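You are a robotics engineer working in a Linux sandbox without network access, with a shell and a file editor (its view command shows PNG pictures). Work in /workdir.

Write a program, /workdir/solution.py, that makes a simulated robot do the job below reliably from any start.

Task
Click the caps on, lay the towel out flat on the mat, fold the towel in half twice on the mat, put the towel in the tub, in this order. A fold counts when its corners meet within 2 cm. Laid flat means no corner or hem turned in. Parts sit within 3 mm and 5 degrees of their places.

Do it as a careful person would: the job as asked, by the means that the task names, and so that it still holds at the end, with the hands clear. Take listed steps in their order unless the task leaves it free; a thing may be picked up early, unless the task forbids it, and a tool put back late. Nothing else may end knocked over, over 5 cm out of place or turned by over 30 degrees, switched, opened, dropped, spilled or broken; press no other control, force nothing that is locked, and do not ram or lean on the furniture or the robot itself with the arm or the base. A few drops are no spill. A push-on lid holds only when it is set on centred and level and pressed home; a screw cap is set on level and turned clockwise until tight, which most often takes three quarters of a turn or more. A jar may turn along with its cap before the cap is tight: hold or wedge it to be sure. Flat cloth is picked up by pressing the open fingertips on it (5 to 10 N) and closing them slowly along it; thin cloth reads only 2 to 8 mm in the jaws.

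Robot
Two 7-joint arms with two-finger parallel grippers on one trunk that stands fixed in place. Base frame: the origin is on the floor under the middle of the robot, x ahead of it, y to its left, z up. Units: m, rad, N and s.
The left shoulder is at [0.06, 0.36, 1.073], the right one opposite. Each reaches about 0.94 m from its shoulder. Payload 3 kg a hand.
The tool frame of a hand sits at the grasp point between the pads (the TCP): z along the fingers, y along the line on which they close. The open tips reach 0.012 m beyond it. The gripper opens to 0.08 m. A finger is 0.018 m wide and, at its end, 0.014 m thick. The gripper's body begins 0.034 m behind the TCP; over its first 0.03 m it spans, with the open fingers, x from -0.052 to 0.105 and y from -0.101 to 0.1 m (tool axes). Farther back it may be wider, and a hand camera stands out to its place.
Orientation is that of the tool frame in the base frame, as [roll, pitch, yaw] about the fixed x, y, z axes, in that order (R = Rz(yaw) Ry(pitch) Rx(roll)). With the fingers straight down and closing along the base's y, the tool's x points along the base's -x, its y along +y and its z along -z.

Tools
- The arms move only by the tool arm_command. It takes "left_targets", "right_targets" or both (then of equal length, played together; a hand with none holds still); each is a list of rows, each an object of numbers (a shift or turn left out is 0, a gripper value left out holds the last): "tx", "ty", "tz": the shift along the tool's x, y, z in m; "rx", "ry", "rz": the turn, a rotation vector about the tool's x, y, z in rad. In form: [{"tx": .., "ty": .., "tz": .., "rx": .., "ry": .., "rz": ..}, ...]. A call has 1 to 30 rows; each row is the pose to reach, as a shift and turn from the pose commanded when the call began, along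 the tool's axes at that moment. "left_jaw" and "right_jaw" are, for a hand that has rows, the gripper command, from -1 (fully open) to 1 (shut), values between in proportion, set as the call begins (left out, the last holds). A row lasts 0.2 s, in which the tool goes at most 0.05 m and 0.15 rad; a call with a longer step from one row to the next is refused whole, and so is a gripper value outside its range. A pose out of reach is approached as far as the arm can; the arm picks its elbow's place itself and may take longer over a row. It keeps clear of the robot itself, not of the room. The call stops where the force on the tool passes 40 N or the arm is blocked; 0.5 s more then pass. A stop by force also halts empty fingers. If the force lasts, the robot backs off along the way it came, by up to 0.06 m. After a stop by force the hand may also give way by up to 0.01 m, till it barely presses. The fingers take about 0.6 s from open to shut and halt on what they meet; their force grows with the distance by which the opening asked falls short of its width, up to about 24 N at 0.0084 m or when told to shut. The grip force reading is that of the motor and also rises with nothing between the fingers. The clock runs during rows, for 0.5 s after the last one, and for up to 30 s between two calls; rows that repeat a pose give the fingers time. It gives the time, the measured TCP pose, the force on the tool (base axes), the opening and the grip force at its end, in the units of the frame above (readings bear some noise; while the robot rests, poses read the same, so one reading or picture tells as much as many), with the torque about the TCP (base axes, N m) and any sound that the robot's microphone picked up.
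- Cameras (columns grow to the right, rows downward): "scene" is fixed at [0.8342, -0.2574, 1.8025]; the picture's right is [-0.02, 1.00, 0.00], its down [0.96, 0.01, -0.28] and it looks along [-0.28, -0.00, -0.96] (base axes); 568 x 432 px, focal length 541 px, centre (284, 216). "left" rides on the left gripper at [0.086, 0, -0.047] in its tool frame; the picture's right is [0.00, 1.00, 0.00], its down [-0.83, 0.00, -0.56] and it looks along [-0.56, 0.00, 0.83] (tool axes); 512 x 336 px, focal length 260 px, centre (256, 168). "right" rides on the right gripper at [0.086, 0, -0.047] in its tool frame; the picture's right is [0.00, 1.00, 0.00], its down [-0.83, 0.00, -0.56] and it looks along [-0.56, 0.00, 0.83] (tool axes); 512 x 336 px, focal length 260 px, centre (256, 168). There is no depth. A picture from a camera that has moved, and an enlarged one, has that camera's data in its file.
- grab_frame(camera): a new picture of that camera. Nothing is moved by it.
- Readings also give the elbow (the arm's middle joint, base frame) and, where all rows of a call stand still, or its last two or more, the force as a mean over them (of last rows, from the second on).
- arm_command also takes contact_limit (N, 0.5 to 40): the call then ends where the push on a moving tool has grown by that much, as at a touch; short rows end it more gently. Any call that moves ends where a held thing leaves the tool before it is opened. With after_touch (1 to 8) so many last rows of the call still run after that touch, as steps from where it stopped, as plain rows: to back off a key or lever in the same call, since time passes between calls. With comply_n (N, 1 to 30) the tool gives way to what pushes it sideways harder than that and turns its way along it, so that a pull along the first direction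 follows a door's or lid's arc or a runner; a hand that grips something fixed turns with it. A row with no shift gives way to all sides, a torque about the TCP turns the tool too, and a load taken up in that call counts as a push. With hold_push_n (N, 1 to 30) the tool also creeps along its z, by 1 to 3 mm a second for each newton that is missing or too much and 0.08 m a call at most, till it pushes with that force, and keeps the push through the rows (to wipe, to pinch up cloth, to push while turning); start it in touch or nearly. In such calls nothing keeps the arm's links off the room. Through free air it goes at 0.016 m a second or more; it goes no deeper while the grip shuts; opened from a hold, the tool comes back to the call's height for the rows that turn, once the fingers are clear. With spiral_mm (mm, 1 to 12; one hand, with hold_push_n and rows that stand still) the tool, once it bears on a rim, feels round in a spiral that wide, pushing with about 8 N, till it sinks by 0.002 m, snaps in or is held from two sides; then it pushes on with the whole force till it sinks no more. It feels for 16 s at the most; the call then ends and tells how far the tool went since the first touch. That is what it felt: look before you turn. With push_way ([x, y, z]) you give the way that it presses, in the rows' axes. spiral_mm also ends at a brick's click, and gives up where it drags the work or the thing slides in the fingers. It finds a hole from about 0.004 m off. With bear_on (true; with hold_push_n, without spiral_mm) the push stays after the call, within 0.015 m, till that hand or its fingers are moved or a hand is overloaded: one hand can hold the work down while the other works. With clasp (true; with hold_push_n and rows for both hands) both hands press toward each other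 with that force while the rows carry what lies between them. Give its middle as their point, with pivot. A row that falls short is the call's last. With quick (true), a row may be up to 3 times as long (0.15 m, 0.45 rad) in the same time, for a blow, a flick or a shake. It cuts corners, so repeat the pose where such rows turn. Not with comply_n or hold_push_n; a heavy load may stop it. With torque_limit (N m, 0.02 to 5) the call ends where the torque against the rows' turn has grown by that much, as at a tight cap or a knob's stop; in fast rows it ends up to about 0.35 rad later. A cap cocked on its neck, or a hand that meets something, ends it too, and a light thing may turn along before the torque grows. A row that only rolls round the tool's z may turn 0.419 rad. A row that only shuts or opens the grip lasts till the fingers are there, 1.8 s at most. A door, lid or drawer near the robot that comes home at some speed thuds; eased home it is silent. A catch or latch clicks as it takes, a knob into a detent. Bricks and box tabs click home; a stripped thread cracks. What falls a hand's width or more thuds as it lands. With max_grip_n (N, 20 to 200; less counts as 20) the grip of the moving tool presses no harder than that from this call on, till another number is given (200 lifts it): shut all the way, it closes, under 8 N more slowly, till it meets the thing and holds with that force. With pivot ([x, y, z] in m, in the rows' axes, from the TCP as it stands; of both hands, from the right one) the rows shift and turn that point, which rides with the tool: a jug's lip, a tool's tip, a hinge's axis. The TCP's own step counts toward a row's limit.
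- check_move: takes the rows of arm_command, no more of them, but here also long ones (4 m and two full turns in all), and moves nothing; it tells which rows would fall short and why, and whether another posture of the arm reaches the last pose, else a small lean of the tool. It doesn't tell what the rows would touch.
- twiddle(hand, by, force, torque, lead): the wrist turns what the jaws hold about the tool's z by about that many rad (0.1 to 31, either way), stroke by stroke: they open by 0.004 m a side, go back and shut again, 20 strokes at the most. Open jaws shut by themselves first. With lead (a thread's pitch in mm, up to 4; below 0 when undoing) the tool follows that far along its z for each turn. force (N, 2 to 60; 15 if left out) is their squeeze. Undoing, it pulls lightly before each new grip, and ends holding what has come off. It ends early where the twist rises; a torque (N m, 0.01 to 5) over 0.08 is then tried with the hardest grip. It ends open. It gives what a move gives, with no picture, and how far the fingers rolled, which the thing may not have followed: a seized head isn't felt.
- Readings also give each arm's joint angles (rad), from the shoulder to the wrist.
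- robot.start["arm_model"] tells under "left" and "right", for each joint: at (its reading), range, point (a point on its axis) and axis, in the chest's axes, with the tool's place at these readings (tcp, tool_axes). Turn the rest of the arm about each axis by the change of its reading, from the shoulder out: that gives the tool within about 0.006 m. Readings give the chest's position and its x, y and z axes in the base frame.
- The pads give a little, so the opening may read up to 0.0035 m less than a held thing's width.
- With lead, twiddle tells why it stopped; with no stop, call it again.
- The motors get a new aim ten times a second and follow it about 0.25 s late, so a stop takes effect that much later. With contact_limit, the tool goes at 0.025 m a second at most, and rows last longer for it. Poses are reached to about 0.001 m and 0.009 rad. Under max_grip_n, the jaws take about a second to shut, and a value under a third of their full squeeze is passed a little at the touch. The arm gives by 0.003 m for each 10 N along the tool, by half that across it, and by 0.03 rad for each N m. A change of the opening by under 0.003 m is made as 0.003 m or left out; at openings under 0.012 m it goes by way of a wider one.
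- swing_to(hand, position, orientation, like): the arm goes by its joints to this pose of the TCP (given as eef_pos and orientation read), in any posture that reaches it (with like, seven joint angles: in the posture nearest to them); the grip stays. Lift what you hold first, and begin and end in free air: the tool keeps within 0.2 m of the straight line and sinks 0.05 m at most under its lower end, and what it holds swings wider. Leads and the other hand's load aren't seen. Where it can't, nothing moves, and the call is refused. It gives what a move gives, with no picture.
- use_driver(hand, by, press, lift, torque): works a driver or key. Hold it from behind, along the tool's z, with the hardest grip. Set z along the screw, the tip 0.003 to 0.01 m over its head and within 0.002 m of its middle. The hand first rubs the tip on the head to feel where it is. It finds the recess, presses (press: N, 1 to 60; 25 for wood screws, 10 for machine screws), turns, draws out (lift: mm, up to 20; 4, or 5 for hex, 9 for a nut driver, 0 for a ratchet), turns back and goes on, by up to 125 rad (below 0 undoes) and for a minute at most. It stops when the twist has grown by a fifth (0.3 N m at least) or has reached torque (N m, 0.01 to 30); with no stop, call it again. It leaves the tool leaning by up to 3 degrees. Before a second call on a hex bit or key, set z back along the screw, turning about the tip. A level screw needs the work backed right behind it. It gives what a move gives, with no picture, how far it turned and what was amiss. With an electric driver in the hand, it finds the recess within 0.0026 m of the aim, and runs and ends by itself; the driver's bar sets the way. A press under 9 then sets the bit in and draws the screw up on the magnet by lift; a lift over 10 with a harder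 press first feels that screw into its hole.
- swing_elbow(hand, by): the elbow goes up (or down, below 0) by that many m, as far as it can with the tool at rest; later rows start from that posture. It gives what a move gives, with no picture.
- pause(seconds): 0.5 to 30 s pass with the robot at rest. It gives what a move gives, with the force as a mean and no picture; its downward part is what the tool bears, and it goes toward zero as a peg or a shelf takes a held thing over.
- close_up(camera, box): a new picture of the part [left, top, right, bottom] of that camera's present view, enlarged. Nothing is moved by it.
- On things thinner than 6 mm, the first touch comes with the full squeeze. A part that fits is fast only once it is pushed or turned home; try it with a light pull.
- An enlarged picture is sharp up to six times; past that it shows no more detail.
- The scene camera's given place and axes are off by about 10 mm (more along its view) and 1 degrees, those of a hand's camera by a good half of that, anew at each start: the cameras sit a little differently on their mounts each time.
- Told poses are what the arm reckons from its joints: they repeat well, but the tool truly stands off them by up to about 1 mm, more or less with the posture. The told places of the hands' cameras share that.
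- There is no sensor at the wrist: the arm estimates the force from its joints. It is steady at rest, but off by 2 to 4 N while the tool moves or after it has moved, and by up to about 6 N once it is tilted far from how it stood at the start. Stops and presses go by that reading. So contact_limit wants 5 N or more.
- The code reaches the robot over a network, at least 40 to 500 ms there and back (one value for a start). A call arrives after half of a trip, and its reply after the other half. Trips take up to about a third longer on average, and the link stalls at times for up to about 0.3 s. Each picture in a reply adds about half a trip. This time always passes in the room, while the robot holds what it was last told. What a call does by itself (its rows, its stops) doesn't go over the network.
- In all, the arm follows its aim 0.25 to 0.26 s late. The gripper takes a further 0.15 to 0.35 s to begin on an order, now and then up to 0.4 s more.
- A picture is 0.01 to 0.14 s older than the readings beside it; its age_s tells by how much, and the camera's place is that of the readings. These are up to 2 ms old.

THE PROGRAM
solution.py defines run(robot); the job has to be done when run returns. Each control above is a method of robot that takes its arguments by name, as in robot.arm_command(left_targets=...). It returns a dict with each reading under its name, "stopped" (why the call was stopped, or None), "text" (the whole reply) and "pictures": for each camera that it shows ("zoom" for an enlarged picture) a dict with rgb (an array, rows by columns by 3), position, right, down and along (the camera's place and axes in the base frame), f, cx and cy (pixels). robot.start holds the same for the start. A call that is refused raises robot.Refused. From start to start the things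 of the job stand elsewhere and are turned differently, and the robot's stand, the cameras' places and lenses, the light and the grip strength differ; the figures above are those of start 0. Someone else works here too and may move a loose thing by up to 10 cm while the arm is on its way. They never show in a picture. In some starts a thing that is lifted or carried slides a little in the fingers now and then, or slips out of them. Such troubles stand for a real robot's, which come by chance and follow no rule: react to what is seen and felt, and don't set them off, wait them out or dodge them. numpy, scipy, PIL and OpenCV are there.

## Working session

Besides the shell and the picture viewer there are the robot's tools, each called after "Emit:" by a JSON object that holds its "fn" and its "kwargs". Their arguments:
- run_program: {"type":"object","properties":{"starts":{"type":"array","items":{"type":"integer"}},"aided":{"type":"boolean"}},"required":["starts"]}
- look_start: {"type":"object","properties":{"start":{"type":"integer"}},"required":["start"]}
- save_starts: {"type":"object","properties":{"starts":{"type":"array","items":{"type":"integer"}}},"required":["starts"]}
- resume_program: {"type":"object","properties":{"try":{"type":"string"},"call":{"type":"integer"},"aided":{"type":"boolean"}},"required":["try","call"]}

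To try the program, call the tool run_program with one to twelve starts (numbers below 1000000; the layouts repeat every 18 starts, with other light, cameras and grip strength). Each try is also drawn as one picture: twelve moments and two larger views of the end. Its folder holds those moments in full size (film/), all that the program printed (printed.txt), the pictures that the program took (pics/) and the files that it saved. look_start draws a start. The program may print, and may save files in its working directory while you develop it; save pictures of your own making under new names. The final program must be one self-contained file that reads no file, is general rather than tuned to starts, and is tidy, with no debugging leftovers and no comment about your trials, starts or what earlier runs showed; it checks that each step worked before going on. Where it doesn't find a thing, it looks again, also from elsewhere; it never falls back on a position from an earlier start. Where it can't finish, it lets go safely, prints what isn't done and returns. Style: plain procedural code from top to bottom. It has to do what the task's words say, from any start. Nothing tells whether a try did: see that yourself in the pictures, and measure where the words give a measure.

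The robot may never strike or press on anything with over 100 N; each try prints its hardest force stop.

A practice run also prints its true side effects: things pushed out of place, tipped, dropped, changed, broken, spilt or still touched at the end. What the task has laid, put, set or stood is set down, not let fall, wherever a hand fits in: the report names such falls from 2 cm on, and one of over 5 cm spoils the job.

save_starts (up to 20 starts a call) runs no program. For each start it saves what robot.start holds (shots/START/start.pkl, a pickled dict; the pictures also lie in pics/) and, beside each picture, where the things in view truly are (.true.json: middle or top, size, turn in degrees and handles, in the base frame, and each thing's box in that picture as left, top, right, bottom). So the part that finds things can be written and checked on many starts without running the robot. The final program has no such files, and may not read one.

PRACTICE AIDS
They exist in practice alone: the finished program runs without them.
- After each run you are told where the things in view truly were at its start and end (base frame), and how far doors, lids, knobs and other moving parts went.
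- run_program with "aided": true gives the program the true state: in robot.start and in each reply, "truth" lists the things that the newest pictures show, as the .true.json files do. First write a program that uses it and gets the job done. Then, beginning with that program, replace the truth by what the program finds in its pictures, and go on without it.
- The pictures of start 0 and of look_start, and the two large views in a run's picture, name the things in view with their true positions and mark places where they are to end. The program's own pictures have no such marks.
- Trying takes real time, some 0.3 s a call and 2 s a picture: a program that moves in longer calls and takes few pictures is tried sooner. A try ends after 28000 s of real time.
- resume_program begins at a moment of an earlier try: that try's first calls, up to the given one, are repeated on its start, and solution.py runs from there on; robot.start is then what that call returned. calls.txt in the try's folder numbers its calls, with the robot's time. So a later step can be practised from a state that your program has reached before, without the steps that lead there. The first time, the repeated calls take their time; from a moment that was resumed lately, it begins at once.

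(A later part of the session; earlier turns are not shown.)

```bash
cd /workdir && cat dev/dev.py dev/zm.py dev/w4.py dev/mk.sh dev/notes.sh dev/x12.py dev/dry.py dev/fake.py
```

```text
# ---------------------------------------------------------------- development only
import time, json, pickle, os
np.set_printoptions(precision=4, suppress=True, linewidth=200)
class Log:
    def __init__(self, robot):
        self.r = robot; self.start = robot.start; self.Refused = robot.Refused; self.n = 0
        self.put('start', {}, robot.start)
    def put(self, name, kw, r):
        with open('log.jsonl', 'a') as f:
            f.write(json.dumps({'n': self.n, 'call': name, 'kw': kw, 'r': {k: v for k, v in r.items() if k not in ('pictures', 'text')}}, default=lambda o: np.asarray(o).tolist()) + '\n')
        if name == 'swing_to' and abs(np.array(r[kw['hand'] + '_joint angles']) - kw['like']).max() > 0.1: say('POSTURE', np.round(kw['like'], 2), np.round(r[kw['hand'] + '_joint angles'], 2))
        odd = [f'{k}: {v}' for k, v in r.items() if 'reach' in k or 'short' in k]
        if name != 'check_move' and ((r.get('stopped') and 'contact_limit' not in kw) or odd): say('ODD', (r.get('stopped') or '')[11:75], str(odd)[:90] if odd else '')
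    def __getattr__(self, name):
        def f(**kw):
            r = getattr(self.r, name)(**kw); self.n += 1; self.put(name, kw, r); return r
        return f
def tidy(x):
    if isinstance(x, SimpleNamespace): return '<' + ' '.join(f'{k}={tidy(v)}' for k, v in vars(x).items()) + '>'
    if isinstance(x, (tuple, list)): return '(' + ','.join(str(tidy(v)) for v in x) + ')'
    if isinstance(x, (bool, np.bool_)): return 'TF'[not x]
    if isinstance(x, (float, np.floating)): return '%.4g' % x
    if isinstance(x, np.ndarray): return np.round(x, 3)
    return x
def guarded(job):
    import traceback
    try: job()
    except Unfinished as e: say('UNFINISHED', e)
    except Exception: say('CRASH', traceback.format_exc()[-900:])
    keep()
def say(*a):
    with open('notes.txt', 'a') as f:
        print('[%d %.0fs]' % (getattr(getattr(W, 'robot', None), 'n', 0), getattr(W, 'now', {}).get('t', 0)), *[tidy(x) for x in a], file=f)
def thing(name):
    return [t for t in W.now.get('truth', []) if t['name'] == name]
def show(tag, side):
    say(tag, side[0], 'z%.1f' % ((pose_of(side)[2] - 0.752) * 1000), 'F%.1f' % W.now[side + '_contact_force'][2], 'gap%.1f' % (1000 * opening(side)), 'STOP' if W.now.get('stopped') else '')
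def own(tag=''):
    t = thing('towel')
    say('true', tag, ' '.join('(%d,%d,%d)' % tuple(c) for c in np.round((np.array(t[0]['own_corners']) - [*W.mat, TABLE]) * 1000)) + ' open %s' % t[0]['lies_open'] if t else None)
def which():
    L = {0: 0.663, 1: 0.4811, 2: 0.4093, 3: 0.4069, 4: 0.5888, 5: 0.5664, 6: 0.5196, 7: 0.4851, 8: 0.4822, 9: 0.4817, 10: 0.5131, 11: 0.4842, 12: 0.6504, 13: 0.6041, 14: 0.4091, 15: 0.5896, 16: 0.6065, 17: 0.6792}
    return min(L, key=lambda s: abs(L[s] - W.robot.start['left_eef_pos'][0]))
def keep():
    pickle.dump({k: v for k, v in vars(W).items() if k not in ('robot', 'now', 'view')}, open('state.pkl', 'wb'))
def quick_begin(robot, s=None):
    begin(Log(robot))
    s = which() if s is None else s
    f = f'/workdir/cache/{s}.pkl'
    if os.path.exists(f): vars(W).update(pickle.load(open(f, 'rb')))
    else:
        find_mat(); keep(); say('calibrated')
def last():
    return {k: v for k, v in W.last.items() if k != 'pictures'}
NPIC = [0]
def snap(tag, view, outline=None, marks=()):
    "top view with marks; x runs up, y runs left as the robot sees it"
    im = from_above(view, view.rgb, W.mat + [-0.3, -0.3], (0.56, 0.86), MAT_TOP + 0.002, CELL).copy()
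    px = lambda p: tuple(int(v) for v in ((np.asarray(p)[:2] - W.mat + 0.3) / CELL)[::-1])
    if outline is not None:
        for p in outline[::4]: cv2.circle(im, px(p), 0, (255, 255, 255), -1)
    for p in marks: cv2.circle(im, px(p), 4, (255, 255, 0), 1)
    im = im[::-1, ::-1].copy()
    t = thing('towel')
    for k, c in enumerate(t[0]['own_corners'] if t else []):
        q = np.array(px(c)); q = (im.shape[1] - 1 - int(q[0]), im.shape[0] - 1 - int(q[1]))
        cv2.circle(im, q, 2, (0, 255, 255), -1); cv2.putText(im, '%d:%d' % (k, round((c[2] - MAT_TOP) * 1000)), (q[0] + 4, q[1] - 4), 0, 0.45, (0, 255, 255), 1)
    NPIC[0] += 1
    cv2.imwrite('s%02d_%s.jpg' % (NPIC[0], tag), im[..., ::-1])
def brief(corners):
    return ' '.join('(%d,%d:%d)' % (*((c.xy - W.mat) * 1000), c.square * 100) for c in corners)
def resume_begin(robot, run):
    s = int(run.split('start')[1]) % 18
    log = Log(robot); now = dict(robot.start)
    first = json.loads(open(f'/workdir/runs/{run}/log.jsonl').readline())['r']
    log.start = pickle.load(open(f'/workdir/shots/{s}/start.pkl', 'rb'))
    begin(log); W.now.update({k: v for k, v in now.items()})
    vars(W).update(pickle.load(open(f'/workdir/runs/{run}/state.pkl', 'rb')))
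def peek(tag, side, xy, half=0.05, z=0.745):
    "enlarged picture round a point"
    v = close_look(side, [[xy[0] + a, xy[1] + b, z] for a in (-half, half) for b in (-half, half)], 2)
    NPIC[0] += 1
    cv2.imwrite('s%02d_%s.jpg' % (NPIC[0], tag), v.rgb[..., ::-1])
    return v
def true_corners():
    return np.array(thing('towel')[0]['own_corners'])
def variant():
    for k in range(20):
        try: os.mkdir(f'/workdir/dev/lock{k}'); return k
        except FileExistsError: pass
def replay(run, numbers):
    L = [json.loads(l) for l in open(f'/workdir/runs/{run}/log.jsonl')]
    for n in numbers:
        if L[n]['call'] not in ('grab_frame', 'close_up'): call(L[n]['call'], **L[n]['kw'])
def true_things():
    T = [t for c in ('scene', 'left', 'right') for t in json.load(open(f'/workdir/shots/{which()}/pics/000_{c}.true.json'))['things']]
    m = [t for t in T if t['name'] == 'glue manifold'][0]
    W.things['manifold'] = (np.array(m['centre'][:2]), np.radians(m['yaw']), MANIFOLD)
    W.things['tub'] = (W.mat + [-0.1, 0.325], 0.0, TUB)
def tcorner(k):
    C = true_corners()[:, :2]
    return C[k], unit(C[k - 2] - C[k])
def tstate(tag, k):
    if not thing('towel'): return say(tag, 'unseen')
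    C = true_corners()
    say(tag, 'k%d' % k, 'sides %d %d diag %d z %d' % tuple(1000 * v for v in (*(np.linalg.norm(C[k, :2] - C[(k + j) % 4, :2]) for j in (1, 3, 2)), C[k, 2] - MAT_TOP)), ((C[k, :2] - W.mat) * 1000).round())
def meet(tag):
    if not thing('towel'): return say(tag, 'unseen')
    C = true_corners()
    say(tag, 'MAX%d' % max(1000 * np.linalg.norm(a - b) for a, b in itertools.combinations(C, 2)), ' '.join('%d,%d,%d' % tuple(c) for c in np.round((C - [*W.mat, TABLE]) * 1000)))
def hem_dump(v):
    NPIC[0] += 1; cv2.imwrite('s%02d_hem.jpg' % NPIC[0], v.rgb[..., ::-1]); pickle.dump(v, open('hem%d.pkl' % NPIC[0], 'wb'))
def dump(tag, outline):
    pickle.dump((outline, true_corners() if thing('towel') else None, W.view), open('%s%d.pkl' % (tag, NPIC[0]), 'wb'))
def shot(tag, cams=('left', 'right')):
    NPIC[0] += 1
    cv2.imwrite('s%02d_%s.jpg' % (NPIC[0], tag), np.hstack([look(c).rgb[..., ::-1] for c in cams]))
def true_offset(side, grip):
    if not thing('towel'): return
    C = true_corners()[:, :2]; C = C[np.argsort(C[:, 1] * INWARD[side])[:2]]; C = C[np.argsort(C[:, 0])]
    say('offset', side[0], '%.1f' % (1000 * (grip.pose[:2] - C.mean(0)) @ unit(C[1] - C[0])), 'len %.1f' % (1000 * np.linalg.norm(C[1] - C[0])))
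def true_offset2(grips):
    if not thing('towel'): return
    C = true_corners()[:, :2]; C = C[np.argsort(C[:, 1])]; a, b = C[:2].mean(0), C[2:].mean(0)
    say('offset2', *['%.1f' % (1000 * (g.pose[:2] - (a + b) / 2) @ unit(b - a)) for g in grips.values()])
def tubparams():
    W.tubway = ((0.115, 0.145), (0.06, 0.115), (0.0, 0.075), (-0.045, 0.045), (-0.078, 0.018))
    W.dgrip = (0.03, 0.04); W.bite = 0.024; W.shrink = 0.005
    W.leans = ((0.34, 0.0), (0.25, 0.0), (0.34, 0.15), (0.25, 0.15))
def packet(tag, side='right'):
    outline = see_folded() if side == 'right' else see_in_tub()
    dump(tag, outline); v = peek(tag, side, W.towel, 0.1); pickle.dump(v, open('%sz%d.pkl' % (tag, NPIC[0]), 'wb')); say(tag, size_of(outline)); meet(tag)
    return outline
def job():
    see_tub(); last = None
    while True:
        ends = spread_towel(last); keep()
        if first_fold(ends) and second_fold():
            outline = packet('FOLD2'); keep()
            if size_of(outline)[1] < 0.18 and put_in_tub(outline):
                packet('TUB', 'left')
            else: say('FAILED')
        else: say('FAILED')
        if W.now['t'] > 430: return
        shake_out(); last = 'one'
TUBWAYS = [((-0.13, 0.19), (-0.13, 0.15), (-0.04, 0.135), (0.01, 0.09), (0.04, 0.04), (0.05, 0.012)),
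           ((-0.13, 0.19), (-0.13, 0.16), (-0.03, 0.15), (0.02, 0.10), (0.042, 0.04), (0.05, 0.012)),
           ((-0.065, 0.2), (-0.065, 0.14), (-0.02, 0.10), (0.015, 0.055), (0.04, 0.02), (0.05, 0.012))]
def params(v):
    W.v = v; W.patience = 520; W.e = 0.003; W.depth = 0.002
    W.pull = (0.035, 0.095)[v % 2]; W.tubway = TUBWAYS[v % 3]; W.tip = v // 2 % 2
def run(robot):
    v = variant()
    quick_begin(robot); true_things()
    W.towel = W.mat + [0.12, 0.33]; params(v)
    say('v', v, W.pull, v % 3, W.tip)
    guarded(job)
#!/bin/bash
cd /workdir; rm -rf dev/lock*; cat src/[a-y]_*.py dev/dev.py "$@" > solution.py; python3 -m py_compile solution.py; date
#!/bin/bash
for d in "$@"; do echo == ${d#runs/}; grep -v "POSTURE\|\] lay 0.001" $d/notes.txt | grep -v "${SKIP:-zzzz}" | grep "${ONLY:-.}" | sed 's/^\[\([0-9]*\) [0-9]*s\]/\1/; s/  */ /g; s/\b0\.\([0-9]\)/.\1/g' | cut -c1-${CUT:-125}; done
HEAD = ((-0.06, 0.19), (-0.06, 0.16), (-0.085, 0.15), (-0.085, 0.14))
PATHS = [((-0.05, 0.12), (0.04, 0.02), (0.058, 0.012)), ((-0.03, 0.105), (0.01, 0.06), (0.04, 0.02), (0.058, 0.012)),
         ((-0.065, 0.12), (0.02, 0.014), (0.058, 0.012)), ((-0.075, 0.125), (0.0, 0.02), (0.02, 0.008), (0.06, 0.008))]
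def job():
    W.rise = 0.001; W.tilt = 0.1; W.peeks = False; W.k, W.gaps, W.deep = [(0.55, (0.042, 0.028, 0.014), 0.024), (0.3, (0.042, 0.028, 0.014), 0.02)][variant()]
    outline = pickle.load(open('/workdir/runs/076_start0/FOLD25.pkl', 'rb'))[0]
    near, far = named(frame_of(outline))["left"]
    ahead = unit(far - near); outward = left_of(ahead)
    grip = near + 0.01 * ahead - W.deep * outward, far - 0.01 * ahead - W.deep * outward
    W.tubway = HEAD + PATHS[0]
    ways, tucks = roomiest([tub_ways(*grip)])
    gather_crease({side: way[0] for side, way in ways.items()}, tucks, outward)
    carry({side: way[1:4] for side, way in ways.items()}, step=0.025, rest=2); meet('hung')
    for k, step in ((2, 0.02), (1, 0.02), (3, 0.02), (2, 0.04)):
        W.tubway = HEAD + PATHS[k]; ways = tub_ways(*grip)
        carry({side: way[4:7] for side, way in ways.items()}, step=0.02)
        carry({side: way[7:] for side, way in ways.items()}, step=step); meet('laid %d %.2f' % (k, step))
        if (k, step) != (2, 0.04): carry({side: [raised(way[-1], 0.07) - pose_at((0, 0.03), 0), way[4]] for side, way in ways.items()}, step=0.03, rest=2)
    set_jaws(SIDES, 0.02, max_grip_n=200)
    W.towel = W.things["tub"][0]
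    draw_back(0.07); meet('free')
def run(robot):
    resume_begin(robot, '076_start0')
    guarded(job)
import os, sys, shutil, time
sys.path.insert(0, '/workdir/dev'); from fake import *
shutil.rmtree('/tmp/dry', ignore_errors=True); os.makedirs('/tmp/dry'); os.chdir('/tmp/dry')
exec(open('/workdir/solution.py').read())
s = int(sys.argv[1]); R = Fake(globals(), s); quick_begin(R, s); true_things(); params(int(sys.argv[2])); W.towel = W.mat.copy(); W.patience = 1e9
t0 = time.time()
see_tub()
R.poly = box(-0.16, 0.133, -0.147, 0.147); ends = spread_towel(None)
old = lay_doubled; N = [0]
def lay_doubled(ways):
    ok = old(ways); N[0] += 1; c = (ways['left'][-1][:2] + ways['right'][-1][:2]) / 2 - W.mat
    R.poly = (box(-0.12, 0.03, -0.147, 0.147) if N[0] == 1 else box(-0.075, 0.075, -0.12, 0.005)) + c; return ok
print(first_fold(ends), second_fold())
outline = packet('FOLD2'); print(put_in_tub(outline)); R.poly = box(-0.175, -0.025, 0.25, 0.4); packet('TUB', 'left'); shake_out()
R.poly = np.array([[-0.14, -0.05], [0.0, -0.02], [0.12, 0.27], [-0.11, 0.1]]); o = see_towel(); print(len(beside_corner(o, min(corners_of(o), key=lambda c: c.xy.sum()))))
print(open('notes.txt').read(), time.time() - t0)
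# kinematic stand-in for the robot, to catch coding errors
import sys, os, pickle, numpy as np, cv2
from scipy.spatial.transform import Rotation as Rot
class Fake:
    class Refused(Exception): pass
    def __init__(self, G, s):
        self.G = G; self.start = pickle.load(open(f'/workdir/shots/{s}/start.pkl', 'rb')); self.now = {k: v for k, v in self.start.items() if k not in ('pictures', 'arm_model', 'truth')}
        self.poly = None; self.hook = lambda *a: None
    def pose(self, side): return np.array(self.now[side + '_eef_pos']), Rot.from_euler('xyz', self.now[side + '_orientation']).as_matrix()
    def put(self, side, p, R, like=None):
        old = self.G['pose_of'](side)
        self.now[side + '_eef_pos'], self.now[side + '_orientation'] = list(p), list(Rot.from_matrix(R).as_euler('xyz'))
        if like is None:
            self.G['W'].now.update(self.now); like = self.G['followed'](side, np.array(self.now[side + '_joint angles']), old, self.G['pose_of'](side))[0][-1]
        self.now[side + '_joint angles'] = list(like)
    def reply(self, dt, **kw):
        self.now['t'] += dt; return {**self.now, 'stopped': None, 'heard': '', 'pictures': {}, **kw}
    def arm_command(self, **kw):
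        n = 0
        for side in ('left', 'right'):
            rows = kw.get(side + '_targets')
            if not rows: continue
            n = len(rows); assert n <= 30
            V = np.array([[r.get(k, 0) for k in ('tx', 'ty', 'tz', 'rx', 'ry', 'rz')] for r in [{}] + rows])
            assert np.linalg.norm(np.diff(V[:, :3], axis=0), axis=1).max() < 0.0501, V
            assert (Rot.from_rotvec(V[:-1, 3:]).inv() * Rot.from_rotvec(V[1:, 3:])).magnitude().max() < 0.15
            p, R = self.pose(side); q = p + R @ V[-1, :3]; q[2] = max(q[2], 0.754)
            self.put(side, q, R @ Rot.from_rotvec(V[-1, 3:]).as_matrix())
            if side + '_jaw' in kw:
                g = (1 - kw[side + '_jaw']) * 0.04; self.now[side + '_finger_gap'] = g if g > 0 else 0.0035 * (q[2] < 0.765)
        self.hook(self, kw)
        return self.reply(0.5 + 0.2 * n)
    def swing_to(self, hand, position, orientation, like):
        self.put(hand, position, Rot.from_euler('xyz', orientation).as_matrix(), like); return self.reply(3)
    def picture(self, camera, box=None):
        G = self.G; W = G['W']; v = G['expected_view'](camera, *self.pose(camera)); f, c, size = v.f, v.centre + 0.5, (512, 336)
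        if box: k = 512 / (box[2] - box[0]); f, c, size = f * k, (c - box[:2]) * k, (512, int(k * (box[3] - box[1])))
        v.f, v.centre = f, c - 0.5
        px = np.stack(np.meshgrid(np.arange(size[0]), np.arange(size[1])), -1)
        P = G['on_plane'](v, px, 0.742) - W.mat; im = np.full((*px.shape[:2], 3), 150, np.uint8)
        im[abs(P).max(-1) < 0.18] = (70, 130, 90)
        T = G['on_plane'](v, px, 0.79) - W.mat
        im[(abs(P - [-0.1, 0.325]).max(-1) < 0.1) | (abs(T - [-0.1, 0.325]).max(-1) < 0.1)] = (60, 100, 190)
        if self.poly is not None:
            ins = np.ones(px.shape[:2], bool); Q = np.array(self.poly)
            for a, b in zip(Q, np.roll(Q, -1, 0)): ins &= (P - a) @ G['left_of'](b - a) > 0
            im[ins] = (200, 80, 70)
        e = W.error[camera]; axes = v.axes @ cv2.Rodrigues(np.array(e[:3], float))[0].T
        return dict(rgb=im, position=v.eye - axes @ e[3:], right=axes[:, 0], down=axes[:, 1], along=axes[:, 2], f=f, cx=c[0], cy=c[1])
    def grab_frame(self, camera): return self.reply(0.4, pictures={camera: self.picture(camera)})
    def close_up(self, camera, box): return self.reply(0.4, pictures={'zoom': self.picture(camera, np.array(box).tolist())})
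def box(x0, x1, y0, y1): return np.array([[x0, y0], [x1, y0], [x1, y1], [x0, y1]])
```

```bash
cd /workdir && cat src/b_caps.py
```

```text
# ---------------------------------------------------------------- finding caps and ports

CAP_RADIUS = 0.010
CAP_HEIGHT = 0.017
PORT_TOP = 0.7875
CAP_HOLD = 0.757                # height of the TCP at a cap on the table
CAP_SEATED = 0.7925             # and with that cap home on its port
LEANS = (0.0, 0.2, -0.2, 0.35, -0.35, 0.5)
PORT_PLACES = 0.038 * np.array([-1.5, -0.5, 0.5, 1.5])
MANIFOLD = np.array([[-0.075, 0.075, -0.02, 0.02, 0.77],
                     *([place - 0.01, place + 0.01, -0.01, 0.01, 0.793] for place in PORT_PLACES)])


def yellow(view):
    """Where a picture shows the yellow of the caps or the brass of the ports."""
    r, g, b = channels(view)
    return (np.minimum(r, g) - b > 0.22 * np.maximum(r, g) + 4) & (g > 0.68 * r) & (g < 1.1 * r)


def disc_mean(image, radius, inner=0.0):
    """The mean of an image over a disc or ring (in cells) round each point."""
    span = np.arange(-int(radius), int(radius) + 1)
    distance = np.hypot(*np.meshgrid(span, span))
    kernel = np.float32((distance <= radius) & (distance >= inner))
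    return cv2.filter2D(np.float32(image), -1, kernel / kernel.sum(), borderType=cv2.BORDER_CONSTANT)


def cylinder_mask(view, xy, low, high, radius):
    """The pixels that an upright cylinder covers."""
    rim = xy + radius * toward(np.linspace(0, 2 * np.pi, 16, endpoint=False)).T
    pixels = project(view, np.vstack([np.c_[rim, [z] * 16] for z in (low, high)]))
    mask = np.zeros(view.rgb.shape[:2], np.uint8)
    return cv2.fillConvexPoly(mask, cv2.convexHull(np.int32(np.clip(pixels, -1e4, 1e4) * 8)), 1, shift=3) > 0


def find_bore(view, near, within=0.004):
    """The middle of an open port's dark bore near a point, or None."""
    cell, half = 0.00025, within + 0.008
    corner = near - half
    r, g, _ = channels(view)
    light = from_above(view, r + g, corner, (2 * half,) * 2, PORT_TOP, cell)
    core, rim = disc_mean(light, 0.002 / cell), disc_mean(light, 0.0062 / cell, 0.0046 / cell)
    offsets = np.stack(np.indices(light.shape), -1) * cell - half
    darkness = np.where(np.linalg.norm(offsets, axis=-1) < within, core / (rim + 1), 9)
    best = np.unravel_index(darkness.argmin(), light.shape)
    if darkness[best] > 0.6 or core[best] == 0:
        return None
    middle = offsets[best]
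    for _ in range(3):
        bore = (np.linalg.norm(offsets - middle, axis=-1) < 0.0046) & (light < 0.7 * core[best] + 0.3 * rim[best])
        if not bore.any():
            return None
        middle = offsets[bore].mean(0)
    return near + middle


def row_of_ports(spots):
    """The places of four evenly spaced ports that lie nearest to four spots."""
    return np.mean(spots, 0) + np.outer(PORT_PLACES, unit(PORT_PLACES @ spots))


def find_ports(view):
    """Find the manifold as an evenly spaced row of four yellow spots; tells which ports are open."""
    cell, corner = 0.001, W.mat + [-0.3, -0.42]
    spots = from_above(view, np.float32(yellow(view)), corner, (0.56, 0.5), PORT_TOP - 0.008, cell)
    score = cv2.GaussianBlur(disc_mean(spots, 9) - disc_mean(spots, 20, 14), (0, 0), 2)
    peaks = corner + cell * np.argwhere((score == cv2.dilate(score, np.ones((21, 21)))) & (score > 0.15))
    best, least = None, 0.006
    for a, b in itertools.combinations(peaks, 2):
        spots = peaks[np.linalg.norm(row_of_ports([a, a, b, b])[:, None] - peaks, axis=-1).argmin(1)]
        misfit = np.linalg.norm(row_of_ports(spots) - spots, axis=1).max()
        if "manifold" in W.things:
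            misfit += min(0.002, 0.1 * np.linalg.norm(spots.mean(0) - W.things["manifold"][0])) - 0.002
        if misfit < least:
            best, least = spots, misfit
    if best is None:
        return None
    bores = [find_bore(view, spot, 0.005) for spot in best]
    places = np.array([spot if bore is None else bore for spot, bore in zip(best, bores)])
    is_open = np.array([bore is not None for bore in bores])
    along = unit(PORT_PLACES @ places)
    middle = np.average(places - np.outer(PORT_PLACES, along), 0, 1 + 4 * is_open)
    W.things["manifold"] = (middle, heading(along), MANIFOLD)
    return is_open


def ports_now():
    middle, yaw, _ = W.things["manifold"]
    return middle + np.outer(PORT_PLACES, toward(yaw))


def find_caps(view, middle, reach, cell):
    """The loose caps within reach of a point: where a cap's foot and its top would both be yellow."""
    mask = yellow(view)
    for port in ports_now():
        mask &= ~cylinder_mask(view, port, 0.768, 0.793, 0.0115)
    if has_cap():
        tcp = measured("right")[0]
        mask &= ~cylinder_mask(view, tcp[:2], tcp[2] - 0.02, tcp[2] + 0.005, 0.018)
    corner, score = middle - reach - 0.014, 0.0
    for z in (TABLE + 0.001, TABLE + CAP_HEIGHT - 0.002):
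        plane = from_above(view, np.float32(mask), corner, (2 * reach + 0.028,) * 2, z, cell)
        score += disc_mean(plane, 0.0095 / cell) - 0.2 * disc_mean(plane, 0.013 / cell, 0.011 / cell)
    places = corner + cell * np.stack(np.indices(score.shape), -1)
    offsets = places - W.mat
    score[(abs(places - middle).max(-1) > reach) | (offsets[..., 0] > 0.2)
          | ((offsets[..., 0] > 0.135) & (abs(offsets[..., 1] + 0.27) < 0.06))] = 0
    caps = []
    while score.max() > 1.4:
        near = np.linalg.norm(places - places[np.unravel_index(score.argmax(), score.shape)], axis=-1)
        caps.append(places[(near < 0.004) & (score > score.max() - 0.03)].mean(0))
        score[near < 0.017] = 0
    return caps


# ---------------------------------------------------------------- capping

def survey():
    """Look over the right part of the bench; returns the open ports and the loose caps."""
    caps, is_open = [], None
    for offset, yaw, distance, slant in (((-0.03, -0.24), 0.0, 0.34, 0.2), ((-0.03, -0.26), -1.4, 0.33, 0.4),
                                         ((0.0, -0.12), 0.3, 0.4, 0.4)):
        travel("right", looking("right", W.mat + offset, yaw, distance, slant))
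        view = look("right")
        if find_ports(view) is None:
            continue
        seen = find_ports(close_look("right", np.c_[ports_now(), [PORT_TOP] * 4], 20))
        is_open = is_open if seen is None else seen
        caps += [xy for xy in find_caps(view, W.mat + [-0.05, -0.12], 0.3, 0.001)
                 if all(np.linalg.norm(xy - cap) > 0.012 for cap in caps)]
        if is_open is not None and len(caps) + has_cap() == is_open.sum():
            break
    if is_open is None:
        raise Unfinished("the manifold was not found")
    return list(ports_now()[is_open]), caps


def has_cap():
    return 0.015 < opening("right") < 0.023


def holding(hold, above=0.0):
    """The pose of the right hand for a hold on a cap: it leans about its closing line."""
    return pose_at(hold.xy - hold.shy * toward(hold.yaw), hold.z + 0.006 * abs(hold.lean) + above,
                   hold.yaw, hold.lean * toward(hold.yaw))


def holds_at(xy, z, others, shy=0.0):
    """For each lean, the roomiest hold on a cap among others; `shy` keeps the pads back from its middle."""
    post = np.array([[-0.008, 0.008, -0.008, 0.008, TABLE + CAP_HEIGHT if z < 0.77 else 0.793]])
    things = [(other, 0.0, post) for other in others if np.linalg.norm(other - xy) > 0.01]
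    if z < 0.77:
        things.append(W.things["manifold"])
    best = []
    for lean in LEANS:
        options = []
        for tuck in (0.0, 0.1, 0.2):
            holds = [SimpleNamespace(xy=xy, z=z, shy=shy, lean=lean, yaw=yaw, tuck=tuck)
                     for yaw in np.arange(-2.9, 3.0, 0.125)]
            for hold, space in zip(holds, room("right", [holding(hold) for hold in holds], 0.034, things, tuck)):
                hold.merit = min(space, 0.012) - 0.0005 * abs(hold.yaw) - 0.004 * abs(lean) - 0.007 * tuck
            options += holds
        best.append(max(options, key=lambda hold: hold.merit))
    return best


def go_over(hold, above, gap=None):
    travel("right", holding(hold), gap, 0.825, hold.tuck, above)


def take_cap(hold):
    """Look at a cap from close by and grip it; tells whether it is in the fingers."""
    go_over(hold, 0.06, 0.034)
    seen = find_caps(close_look("right", [[*hold.xy, 0.75]], 70), hold.xy, 0.005, 0.00025)
    say('seen', [xy - hold.xy for xy in seen])
    if not seen or abs(seen[0] - hold.xy).max() > 0.0045:
        return False
    hold.xy = seen[0]
    if not move({"right": [holding(hold, 0.04), holding(hold)]}, step=0.005, contact_limit=8):
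        stand(["right"], gap=0.0, max_grip_n=200)
    show('took', 'right')
    move({"right": holding(hold, 0.06)}, step=0.025, gaps=None if has_cap() else {"right": 0.034})
    return has_cap()


def let_go_of_cap():
    stand(["right"], gap=0.03)
    move({"right": raised(pose_of("right"), 0.04)})


def set_cap_down(taken, caps):
    """Stand the cap that is in the fingers on a free place of the mat."""
    spots = [W.mat + (x, y) for x in (0.0, -0.08, 0.06) for y in (-0.08, -0.03, 0.02)]
    spot = max(spots, key=lambda xy: min(0.14, *np.linalg.norm(np.array([*caps, *ports_now()]) - xy, axis=1)))
    hold = holds_at(spot, taken.z, caps)[LEANS.index(taken.lean)]
    go_over(hold, 0.02)
    move({"right": holding(hold, -0.003)}, step=0.002, contact_limit=5)
    let_go_of_cap()


def press_down(**options):
    stand(["right"], 10, hold_push_n=26, push_way=(-measured("right")[1][2]).tolist(), **options)
    show('pressed %s %d' % (options, W.snaps), 'right')


def push_cap_on(hold):
    """Find the port's bore from close by, set the held cap on it and press until it snaps."""
    go_over(hold, 0.033)
    bore = find_bore(close_look("right", [[*hold.xy, PORT_TOP]], 45), hold.xy, 0.008)
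    say('bore', None if bore is None else bore - hold.xy)
    if bore is None or not has_cap():
        return
    hold.xy, snaps = bore, W.snaps
    if move({"right": [holding(hold, 0.018), holding(hold, -0.008)]}, step=0.002, contact_limit=7):
        show('touch %d' % W.snaps, 'right')
        if pose_of("right")[2] > holding(hold, 0.006)[2]:
            press_down(spiral_mm=4)
        if W.snaps == snaps and pose_of("right")[2] < holding(hold, 0.006)[2]:
            press_down()
    if W.snaps > snaps:
        let_go_of_cap()
    else:
        move({"right": holding(hold, 0.04)}, step=0.01)


def press_caps_home():
    """Press on every cap with shut fingertips."""
    for port in ports_now():
        hold = max(holds_at(port, 0.805, ports_now()), key=lambda hold: hold.merit)
        go_over(hold, 0.02, 0.0)
        if move({"right": holding(hold, -0.007)}, step=0.002, contact_limit=7):
            press_down()
        move({"right": holding(hold, 0.025)})


def cap_the_ports():
    taken = None
    park("left")
    for _ in range(16):
        ports, caps = survey()
        say('survey', len(ports), np.array(caps).round(3).tolist(), W.snaps, has_cap())
        if has_cap():
            set_cap_down(taken, caps)
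            continue
        if not ports or not caps:
            break
        sets = holds_at(min(ports, key=lambda xy: xy[1]), CAP_SEATED, ports_now())
        enough = min(0.003, max(hold.merit for hold in sets) - 0.002)
        pairs = [pair for cap in caps for pair in zip(holds_at(cap, CAP_HOLD, caps), sets)]
        taken, seat = max(pairs, key=lambda pair: min(pair[0].merit, pair[1].merit) + 0.1 * pair[0].merit)
        hemmed_in = [cap for cap in caps if abs(cap - W.mat).max() > 0.13]
        if not hemmed_in or (taken.merit > 0.002 and seat.merit > enough):
            say('plan', taken, seat)
            if take_cap(taken):
                push_cap_on(seat)
        else:
            taken = max((hold for cap in hemmed_in for shy in (0.0, 0.004)
                         for hold in holds_at(cap, CAP_HOLD + 0.004, caps, shy)), key=lambda hold: hold.merit)
            say('aside', taken)
            if take_cap(taken):
                set_cap_down(taken, caps)
    if ports:
        raise Unfinished(f"{len(ports)} of the ports have no cap")
    if W.snaps < len(PORT_PLACES):
        press_caps_home()
```

```bash
cd /workdir && ls runs | tail -40 | tr '\n' ' '; echo; ONLY="did\|tail\|FLAT\|SEEN\|FOLD\|TUB\|UNFIN\|CRASH\|FAIL" CUT=110 bash dev/notes.sh runs/067_* | head -220
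```

```text
064_start5 064_start6 064_start8 065_start12 066_start0 066_start1 066_start11 066_start12 066_start13 066_start14 066_start16 066_start17 066_start4 066_start5 066_start6 066_start8 067_start0 067_start1 067_start10 067_start13 067_start14 067_start15 067_start2 067_start3 067_start4 067_start5 067_start7 067_start9 068_start0 069_start0 070_start0 071_start0 072_start0 073_start0 074_start0 075_start0 076_start0 077_start0 078_start0 079_start0 
== 067_start0
9 SEEN .270 [128. 134. 190. 185.] [19. 11. 25. 20.] bow 22.4
19 did one
22 tail .3742 .7133 .4567
34 did aslant
38 tail .3372 .00869 .5242
55 did hem
64 SEEN .920 [254. 294. 284. 284.] [3. 9. 1. 9.] bow 7.4
83 SEEN .927 [271. 286. 283. 276.] [1. 9. 1. 3.] bow 15.0
102 SEEN 1.000 [292. 290. 289. 289.] [4. 2. 2. 1.] bow 4.0
102 true FLAT (-164,-169,2) (130,-170,3) (121,124,2) (-174,124,2) open .98
133 FOLD1 MAX297 -152,-144,3 -147,-149,2 -149,148,2 -151,148,4
177 FOLD2 (.149,.149,.9616)
177 FOLD2 MAX14 -149,-29,8 -152,-33,3 -152,-29,2 -152,-19,2
187 FAILED
213 tail .3238 1.64e-08 .3544
229 did tips
238 SEEN .361 [194. 387. 244. 112.] [ 8. 31. 70. 0.] bow 53.1
251 did one
258 SEEN .358 [176. 98. 357. 392.] [42. 15. 79. 53.] bow 59.0
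270 did one
273 tail .3735 .002546 .3263
287 did tips
287 UNFINISHED the towel does not lie flat
== 067_start1
12 SEEN .272 [171. 182. 151. 141.] [ 8. 37. 17. 24.] bow 29.6
22 did one
25 tail .3931 .816 .4507
37 did aslant
41 tail .3493 5.092e-07 .5413
56 did hem
65 SEEN .894 [257. 295. 264. 283.] [ 4. 5. 1. 11.] bow 25.5
88 did hem
100 SEEN .949 [298. 271. 279. 285.] [5. 2. 3. 1.] bow 5.3
120 SEEN .958 [297. 276. 277. 284.] [2. 2. 4. 3.] bow 14.2
139 SEEN .988 [296. 291. 278. 290.] [4. 5. 0. 9.] bow 13.9
158 SEEN .997 [295. 292. 279. 289.] [3. 2. 1. 8.] bow 17.2
177 SEEN 1.001 [296. 292. 278. 292.] [4. 2. 0. 7.] bow 17.6
199 SEEN 1.001 [295. 292. 278. 292.] [4. 1. 0. 7.] bow 16.9
222 did hem
231 SEEN .933 [272. 299. 279. 275.] [1. 2. 1. 8.] bow 6.1
250 SEEN .959 [278. 299. 277. 286.] [2. 1. 2. 8.] bow 11.8
269 SEEN 1.002 [285. 298. 290. 292.] [ 7. 1. 0. 11.] bow 10.0
288 SEEN 1.010 [290. 297. 295. 287.] [6. 1. 2. 8.] bow 5.7
288 true FLAT (-160,-150,9) (128,-142,2) (119,155,6) (-172,143,2) open .99
316 FOLD1 MAX296 -132,-133,2 -86,-110,14 -130,150,5 -127,163,3
316 FAILED
== 067_start10
9 SEEN .287 [158. 129. 166. 201.] [13. 2. 40. 12.] bow 27.8
19 did one
22 tail .3857 .7296 .4201
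34 did aslant
38 tail .3367 .182 .5157
53 did hem
65 SEEN .929 [265. 296. 291. 272.] [13. 4. 1. 9.] bow 10.4
84 SEEN .982 [279. 297. 288. 285.] [3. 4. 2. 4.] bow 3.9
105 did hem
113 SEEN .944 [273. 293. 286. 275.] [1. 7. 3. 1.] bow 6.9
136 did hem
148 SEEN .964 [296. 286. 271. 283.] [3. 2. 3. 1.] bow 15.8
170 SEEN .971 [296. 285. 272. 290.] [1. 2. 3. 4.] bow 16.1
189 SEEN 1.008 [299. 291. 283. 293.] [5. 1. 1. 9.] bow 10.5
208 SEEN 1.010 [296. 294. 280. 296.] [3. 3. 2. 7.] bow 10.4
230 SEEN 1.003 [296. 294. 276. 295.] [2. 3. 1. 9.] bow 13.7
253 did hem
265 SEEN .928 [274. 297. 283. 272.] [ 6. 9. 0. 12.] bow 16.5
287 SEEN .963 [283. 293. 275. 294.] [ 1. 9. 0. 12.] bow 12.7
306 SEEN .976 [291. 284. 290. 286.] [16. 5. 2. 13.] bow 12.6
329 did hem
329 UNFINISHED the towel does not lie flat
== 067_start13
12 SEEN .301 [156. 144. 177. 200.] [14. 4. 33. 26.] bow 25.2
22 did one
25 tail .3922 .8374 .4769
37 did aslant
41 tail .352 9.731e-14 .557
56 did hem
65 SEEN .936 [264. 295. 281. 285.] [6. 3. 4. 8.] bow 11.7
87 SEEN .992 [280. 297. 289. 291.] [1. 3. 1. 5.] bow 4.2
106 SEEN 1.010 [285. 297. 289. 297.] [4. 1. 1. 6.] bow 4.2
106 true FLAT (-165,-120,9) (130,-130,2) (127,165,12) (-160,166,2) open 1.0
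134 FOLD1 MAX308 -151,-154,6 -148,-142,2 -132,154,2 -168,143,2
134 FAILED
161 SEEN .509 [342. 373. 131. 180.] [50. 26. 32. 84.] bow 56.8
173 did one
176 tail .3635 4.837e-05 .3089
190 did tips
194 tail .3715 1.089e-06 .3699
208 did hem
223 SEEN .809 [240. 249. 263. 304.] [ 7. 0. 26. 7.] bow 20.2
249 did hem
261 SEEN .867 [271. 238. 280. 295.] [8. 8. 5. 6.] bow 11.2
286 did hem
298 SEEN .823 [237. 260. 273. 280.] [5. 0. 3. 8.] bow 15.7
323 did hem
323 UNFINISHED the towel does not lie flat
== 067_start14
27 SEEN .272 [168. 214. 122. 148.] [ 1. 15. 17. 38.] bow 27.5
37 did one
40 tail .3927 .8358 .4988
52 did aslant
56 tail .3528 1.194e-09 .564
71 did hem
80 SEEN .956 [273. 293. 276. 296.] [3. 4. 4. 8.] bow 12.9
99 SEEN .995 [279. 297. 292. 291.] [4. 6. 3. 3.] bow 4.3
121 SEEN 1.014 [285. 298. 291. 295.] [0. 4. 1. 4.] bow 3.9
121 true FLAT (-159,-141,5) (138,-143,4) (126,154,2) (-168,145,2) open .98
149 FOLD1 MAX297 -152,-150,3 -149,-148,2 -149,147,2 -154,146,4
193 FOLD2 (.1586,.1591,.9052)
193 FOLD2 MAX30 -151,-17,5 -151,-19,2 -134,-42,3 -137,-31,2
212 TUB (.147,.156,.9289)
212 TUB MAX24 -174,251,7 -169,250,6 -165,249,5 -166,273,5
233 tail .2452 .8044 .2682
249 did tips
258 SEEN .253 [236. 274. 132. 86.] [23. 33. 46. 5.] bow 29.6
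270 did one
270 UNFINISHED the towel does not lie flat
== 067_start15
9 SEEN .287 [143. 132. 182. 202.] [21. 14. 23. 18.] bow 22.6
21 did one
24 tail .2633 .001382 .3351
40 did tips
49 SEEN .313 [306. 282. 157. 67.] [25. 4. 44. 6.] bow 38.9
62 did one
69 SEEN .513 [256. 308. 216. 178.] [65. 7. 18. 4.] bow 54.9
80 did one
83 tail .3935 .4234 .629
98 did hem
107 SEEN .668 [324. 214. 289. 169.] [19. 3. 21. 20.] bow 28.0
130 did hem
139 SEEN .593 [247. 254. 278. 262.] [ 6. 7. 115. 29.] bow 85.6
152 did one
159 SEEN .317 [177. 50. 273. 420.] [ 1. 5. 25. 23.] bow 21.1
172 did one
183 SEEN .411 [139. 144. 267. 402.] [15. 58. 12. 21.] bow 44.6
194 did one
197 tail .3475 4.418e-07 .3773
211 did tips
215 tail .3367 .004858 .433
217 did tips
228 SEEN .435 [365. 360. 209. 143.] [131. 2. 88. 4.] bow 84.6
241 did one
248 SEEN .364 [154. 109. 248. 354.] [ 8. 25. 20. 36.] bow 31.8
259 did one
259 UNFINISHED the towel does not lie flat
== 067_start2
9 SEEN .271 [199. 177. 124. 152.] [16. 7. 42. 13.] bow 26.3
19 did one
22 tail .3768 .9219 .3943
34 did aslant
38 tail .349 1.483e-05 .5265
55 did hem
67 SEEN .941 [260. 295. 281. 295.] [ 7. 8. 3. 11.] bow 17.5
90 did hem
102 SEEN .977 [294. 280. 278. 296.] [3. 1. 5. 4.] bow 9.5
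103 did one
109 SEEN .978 [295. 280. 278. 296.] [4. 1. 5. 5.] bow 10.3
129 SEEN 1.000 [297. 284. 286. 292.] [2. 2. 3. 2.] bow 6.2
148 SEEN 1.021 [298. 290. 292. 293.] [4. 0. 1. 3.] bow 3.0
167 SEEN 1.024 [296. 291. 293. 296.] [3. 1. 4. 3.] bow 3.2
186 SEEN 1.025 [296. 292. 293. 296.] [3. 1. 3. 3.] bow 2.9
215 did hem
224 SEEN .934 [258. 298. 285. 286.] [ 8. 6. 1. 11.] bow 13.9
243 SEEN .979 [290. 290. 291. 281.] [ 6. 1. 1. 11.] bow 11.2
268 did hem
277 SEEN .926 [267. 298. 276. 279.] [ 1. 4. 2. 12.] bow 18.0
296 SEEN .941 [271. 298. 279. 281.] [ 2. 2. 2. 10.] bow 12.7
318 SEEN .965 [294. 291. 289. 277.] [34. 1. 3. 8.] bow 23.2
341 did hem
341 UNFINISHED the towel does not lie flat
== 067_start3
9 SEEN .268 [144. 134. 172. 184.] [14. 18. 30. 14.] bow 24.6
21 did one
24 tail .2552 .1614 .2624
40 did tips
49 SEEN .257 [183. 99. 146. 288.] [ 4. 7. 16. 23.] bow 21.2
60 did one
63 tail .3989 .009197 .3337
77 did tips
81 tail .4026 4.519e-08 .4365
95 did hem
107 SEEN .689 [234. 228. 282. 251.] [ 4. 19. 25. 3.] bow 39.3
120 did one
127 SEEN .410 [281. 316. 141. 155.] [29. 53. 38. 41.] bow 39.9
138 did one
141 tail .3477 .07755 .3203
155 did tips
159 tail .3466 .002499 .4
161 did tips
169 SEEN .434 [375. 375. 175. 179.] [105. 1. 111. 4.] bow 77.7
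181 did one
184 tail .3623 1.055e-13 .352
198 did tips
202 tail .3791 7.969e-10 .415
216 did hem
228 SEEN .331 [403. 290. 410. 239.] [ 6. 60. 107. 1.] bow 54.8
241 did one
248 SEEN .373 [371. 347. 143. 124.] [19. 89. 17. 68.] bow 62.2
260 did one
260 UNFINISHED the towel does not lie flat
== 067_start4
9 SEEN .264 [137. 135. 181. 168.] [20. 9. 13. 22.] bow 19.1
19 did one
22 tail .386 .7709 .4044
34 did aslant
38 tail .3402 4.612e-08 .5259
54 did hem
63 SEEN .948 [271. 295. 294. 276.] [10. 6. 1. 6.] bow 11.4
85 SEEN .969 [277. 296. 291. 280.] [6. 4. 3. 6.] bow 9.5
107 SEEN .980 [280. 296. 292. 283.] [5. 3. 3. 5.] bow 7.7
126 SEEN 1.002 [290. 292. 289. 291.] [4. 2. 0. 5.] bow 4.8
126 true FLAT (-167,-148,3) (121,-150,4) (120,144,11) (-167,141,2) open .99
158 FOLD1 MAX292 -104,-117,17 -93,-111,2 -79,164,2 -97,175,8
208 FOLD2 (.1806,.1914,.7325)
208 FOLD2 MAX112 -76,-30,10 18,-69,2 -36,-19,2 -85,-26,13
208 FAILED
235 SEEN .378 [378. 361. 122. 109.] [39. 36. 65. 1.] bow 48.5
249 did one
256 SEEN .381 [325. 408. 154. 104.] [35. 58. 37. 18.] bow 48.0
269 did one
```

```bash
cd /workdir && ONLY="pair\|SEEN\|FLAT" CUT=150 bash dev/notes.sh runs/067_start{0,1,10,5,7,9} | sed 's/lean=.* turned/turned/; s/length.*//' | cut -c1-110 | head -90
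```

```text
== 067_start0
9 SEEN .270 [128. 134. 190. 185.] [19. 11. 25. 20.] bow 22.4
22 pair (2,1) ((2.023,-1.992),0,<x=(-.1,.14) y=.08 turned=F back=0 
38 pair (1,10) ((-1.577,-.002245),0,<x=(.165,-.155) y=.0006731 turned=T back=1 
64 SEEN .920 [254. 294. 284. 284.] [3. 9. 1. 9.] bow 7.4
83 SEEN .927 [271. 286. 283. 276.] [1. 9. 1. 3.] bow 15.0
102 SEEN 1.000 [292. 290. 289. 289.] [4. 2. 2. 1.] bow 4.0
102 true FLAT (-164,-169,2) (130,-170,3) (121,124,2) (-174,124,2) open .98
213 pair (20,1) ((1.621,-3.613),0,<x=(-.1,.14) y=.08 turned=F back=0 
238 SEEN .361 [194. 387. 244. 112.] [ 8. 31. 70. 0.] bow 53.1
258 SEEN .358 [176. 98. 357. 392.] [42. 15. 79. 53.] bow 59.0
273 pair (20,1) ((.8693,-2.194),0,<x=(-.12,.11) y=.07 turned=F back=0 
== 067_start1
12 SEEN .272 [171. 182. 151. 141.] [ 8. 37. 17. 24.] bow 29.6
25 pair (2,1) ((1.773,-2.189),0,<x=(-.1,.14) y=.08 turned=F back=0 
41 pair (1,10) ((-1.569,-.05991),0,<x=(.165,-.155) y=0 turned=T back=1 
65 SEEN .894 [257. 295. 264. 283.] [ 4. 5. 1. 11.] bow 25.5
65 pair (10,7) ((-2.303,2.273),0,<x=(-.19,.13) y=0 turned=T back=1 
100 SEEN .949 [298. 271. 279. 285.] [5. 2. 3. 1.] bow 5.3
120 SEEN .958 [297. 276. 277. 284.] [2. 2. 4. 3.] bow 14.2
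139 SEEN .988 [296. 291. 278. 290.] [4. 5. 0. 9.] bow 13.9
158 SEEN .997 [295. 292. 279. 289.] [3. 2. 1. 8.] bow 17.2
177 SEEN 1.001 [296. 292. 278. 292.] [4. 2. 0. 7.] bow 17.6
199 SEEN 1.001 [295. 292. 278. 292.] [4. 1. 0. 7.] bow 16.9
199 pair (8,10) ((-1.019,.8071),0,<x=(.165,-.155) y=0 turned=T back=1 
231 SEEN .933 [272. 299. 279. 275.] [1. 2. 1. 8.] bow 6.1
250 SEEN .959 [278. 299. 277. 286.] [2. 1. 2. 8.] bow 11.8
269 SEEN 1.002 [285. 298. 290. 292.] [ 7. 1. 0. 11.] bow 10.0
288 SEEN 1.010 [290. 297. 295. 287.] [6. 1. 2. 8.] bow 5.7
288 true FLAT (-160,-150,9) (128,-142,2) (119,155,6) (-172,143,2) open .99
== 067_start10
9 SEEN .287 [158. 129. 166. 201.] [13. 2. 40. 12.] bow 27.8
22 pair (2,1) ((1.867,-2.198),0,<x=(-.1,.14) y=.08 turned=F back=0 
38 pair (1,10) ((-1.57,-.05486),0,<x=(.165,-.155) y=.02993 turned=T back=1 
65 SEEN .929 [265. 296. 291. 272.] [13. 4. 1. 9.] bow 10.4
84 SEEN .982 [279. 297. 288. 285.] [3. 4. 2. 4.] bow 3.9
84 pair (8,9) ((-.7779,1.94),0,<x=(-.19,.13) y=.02993 turned=T back=1 
113 SEEN .944 [273. 293. 286. 275.] [1. 7. 3. 1.] bow 6.9
113 pair (4,20) None
113 pair (6,10) ((-.7328,2.137),0,<x=(-.19,.13) y=.02993 turned=T back=1 
148 SEEN .964 [296. 286. 271. 283.] [3. 2. 3. 1.] bow 15.8
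170 SEEN .971 [296. 285. 272. 290.] [1. 2. 3. 4.] bow 16.1
189 SEEN 1.008 [299. 291. 283. 293.] [5. 1. 1. 9.] bow 10.5
208 SEEN 1.010 [296. 294. 280. 296.] [3. 3. 2. 7.] bow 10.4
230 SEEN 1.003 [296. 294. 276. 295.] [2. 3. 1. 9.] bow 13.7
230 pair (5,9) ((-1.164,.8654),0,<x=(.165,-.155) y=.02993 turned=T back=1 
265 SEEN .928 [274. 297. 283. 272.] [ 6. 9. 0. 12.] bow 16.5
287 SEEN .963 [283. 293. 275. 294.] [ 1. 9. 0. 12.] bow 12.7
306 SEEN .976 [291. 284. 290. 286.] [16. 5. 2. 13.] bow 12.6
306 pair (5,8) ((-3.84,2.042),0,<x=(-.19,.13) y=.02993 turned=T back=1 
== 067_start5
9 SEEN .289 [164. 125. 179. 187.] [25. 1. 28. 7.] bow 22.2
22 pair (2,1) ((2.158,-1.901),0,<x=(-.1,.14) y=.08 turned=F back=0 
38 pair (1,10) ((-1.578,-.0391),0,<x=(.165,-.155) y=0 turned=T back=1 
62 SEEN .932 [266. 296. 267. 295.] [ 1. 4. 7. 10.] bow 15.3
87 SEEN .967 [299. 280. 306. 257.] [13. 3. 1. 6.] bow 24.9
87 pair (10,10) ((-2.368,2.299),0,<x=(-.19,.13) y=0 turned=T back=1 
119 SEEN .964 [296. 275. 277. 293.] [6. 1. 5. 5.] bow 8.1
138 SEEN .966 [299. 274. 276. 292.] [5. 6. 5. 4.] bow 16.8
157 SEEN .996 [301. 285. 281. 292.] [6. 5. 3. 6.] bow 15.3
179 SEEN 1.001 [298. 288. 279. 294.] [5. 4. 5. 7.] bow 18.1
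201 SEEN 1.003 [298. 289. 280. 295.] [4. 3. 4. 9.] bow 16.3
201 pair (9,10) ((-1.037,.8046),0,<x=(.165,-.155) y=0 turned=T back=1 
233 SEEN .952 [282. 297. 276. 281.] [ 2. 1. 3. 10.] bow 8.0
252 SEEN .991 [287. 296. 279. 296.] [5. 2. 5. 8.] bow 7.4
271 SEEN 1.018 [292. 296. 291. 295.] [9. 0. 2. 7.] bow 8.4
294 SEEN 1.018 [291. 295. 292. 294.] [9. 0. 1. 6.] bow 10.0
316 SEEN 1.022 [292. 297. 291. 296.] [8. 0. 1. 6.] bow 8.5
316 pair (10,10) ((-2.299,-.8152),0,<x=(-.19,.13) y=0 turned=T back=1 
== 067_start7
9 SEEN .267 [131. 125. 174. 206.] [21. 8. 22. 23.] bow 24.0
22 pair (20,1) ((.6048,.07659),0,<x=(-.1,.14) y=.08 turned=F back=0 
48 SEEN .488 [223. 283. 169. 191.] [ 5. 38. 19. 5.] bow 36.3
70 SEEN .358 [139. 116. 296. 255.] [ 6. 1. 22. 20.] bow 18.6
85 pair (2,1) ((1.629,-2.199),0,<x=(-.12,.11) y=.07 turned=F back=0 
101 pair (1,10) ((-1.573,-.1318),0,<x=(.165,-.155) y=0 turned=T back=1 
125 SEEN .973 [277. 293. 288. 289.] [5. 2. 3. 5.] bow 6.0
144 SEEN 1.002 [286. 294. 290. 292.] [2. 2. 3. 2.] bow 5.7
166 SEEN 1.019 [287. 297. 290. 296.] [0. 2. 0. 2.] bow 2.2
166 true FLAT (-159,-150,2) (136,-169,10) (152,127,2) (-142,140,2) open 1.0
184 SEEN 1.019 [287. 297. 289. 297.] [0. 1. 1. 2.] bow 1.9
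184 pair (0,0) None
184 pair (0,0) None
184 pair (0,0) None
191 SEEN 1.022 [287. 298. 290. 298.] [1. 2. 0. 2.] bow 2.8
210 SEEN 1.018 [289. 294. 292. 295.] [1. 4. 2. 1.] bow 4.0
229 SEEN 1.019 [288. 297. 290. 297.] [2. 3. 1. 1.] bow 2.3
229 true FLAT (-155,-151,4) (140,-168,8) (153,127,2) (-137,140,3) open 1.0
== 067_start9
9 SEEN .266 [148. 133. 170. 196.] [18. 9. 31. 28.] bow 28.6
```

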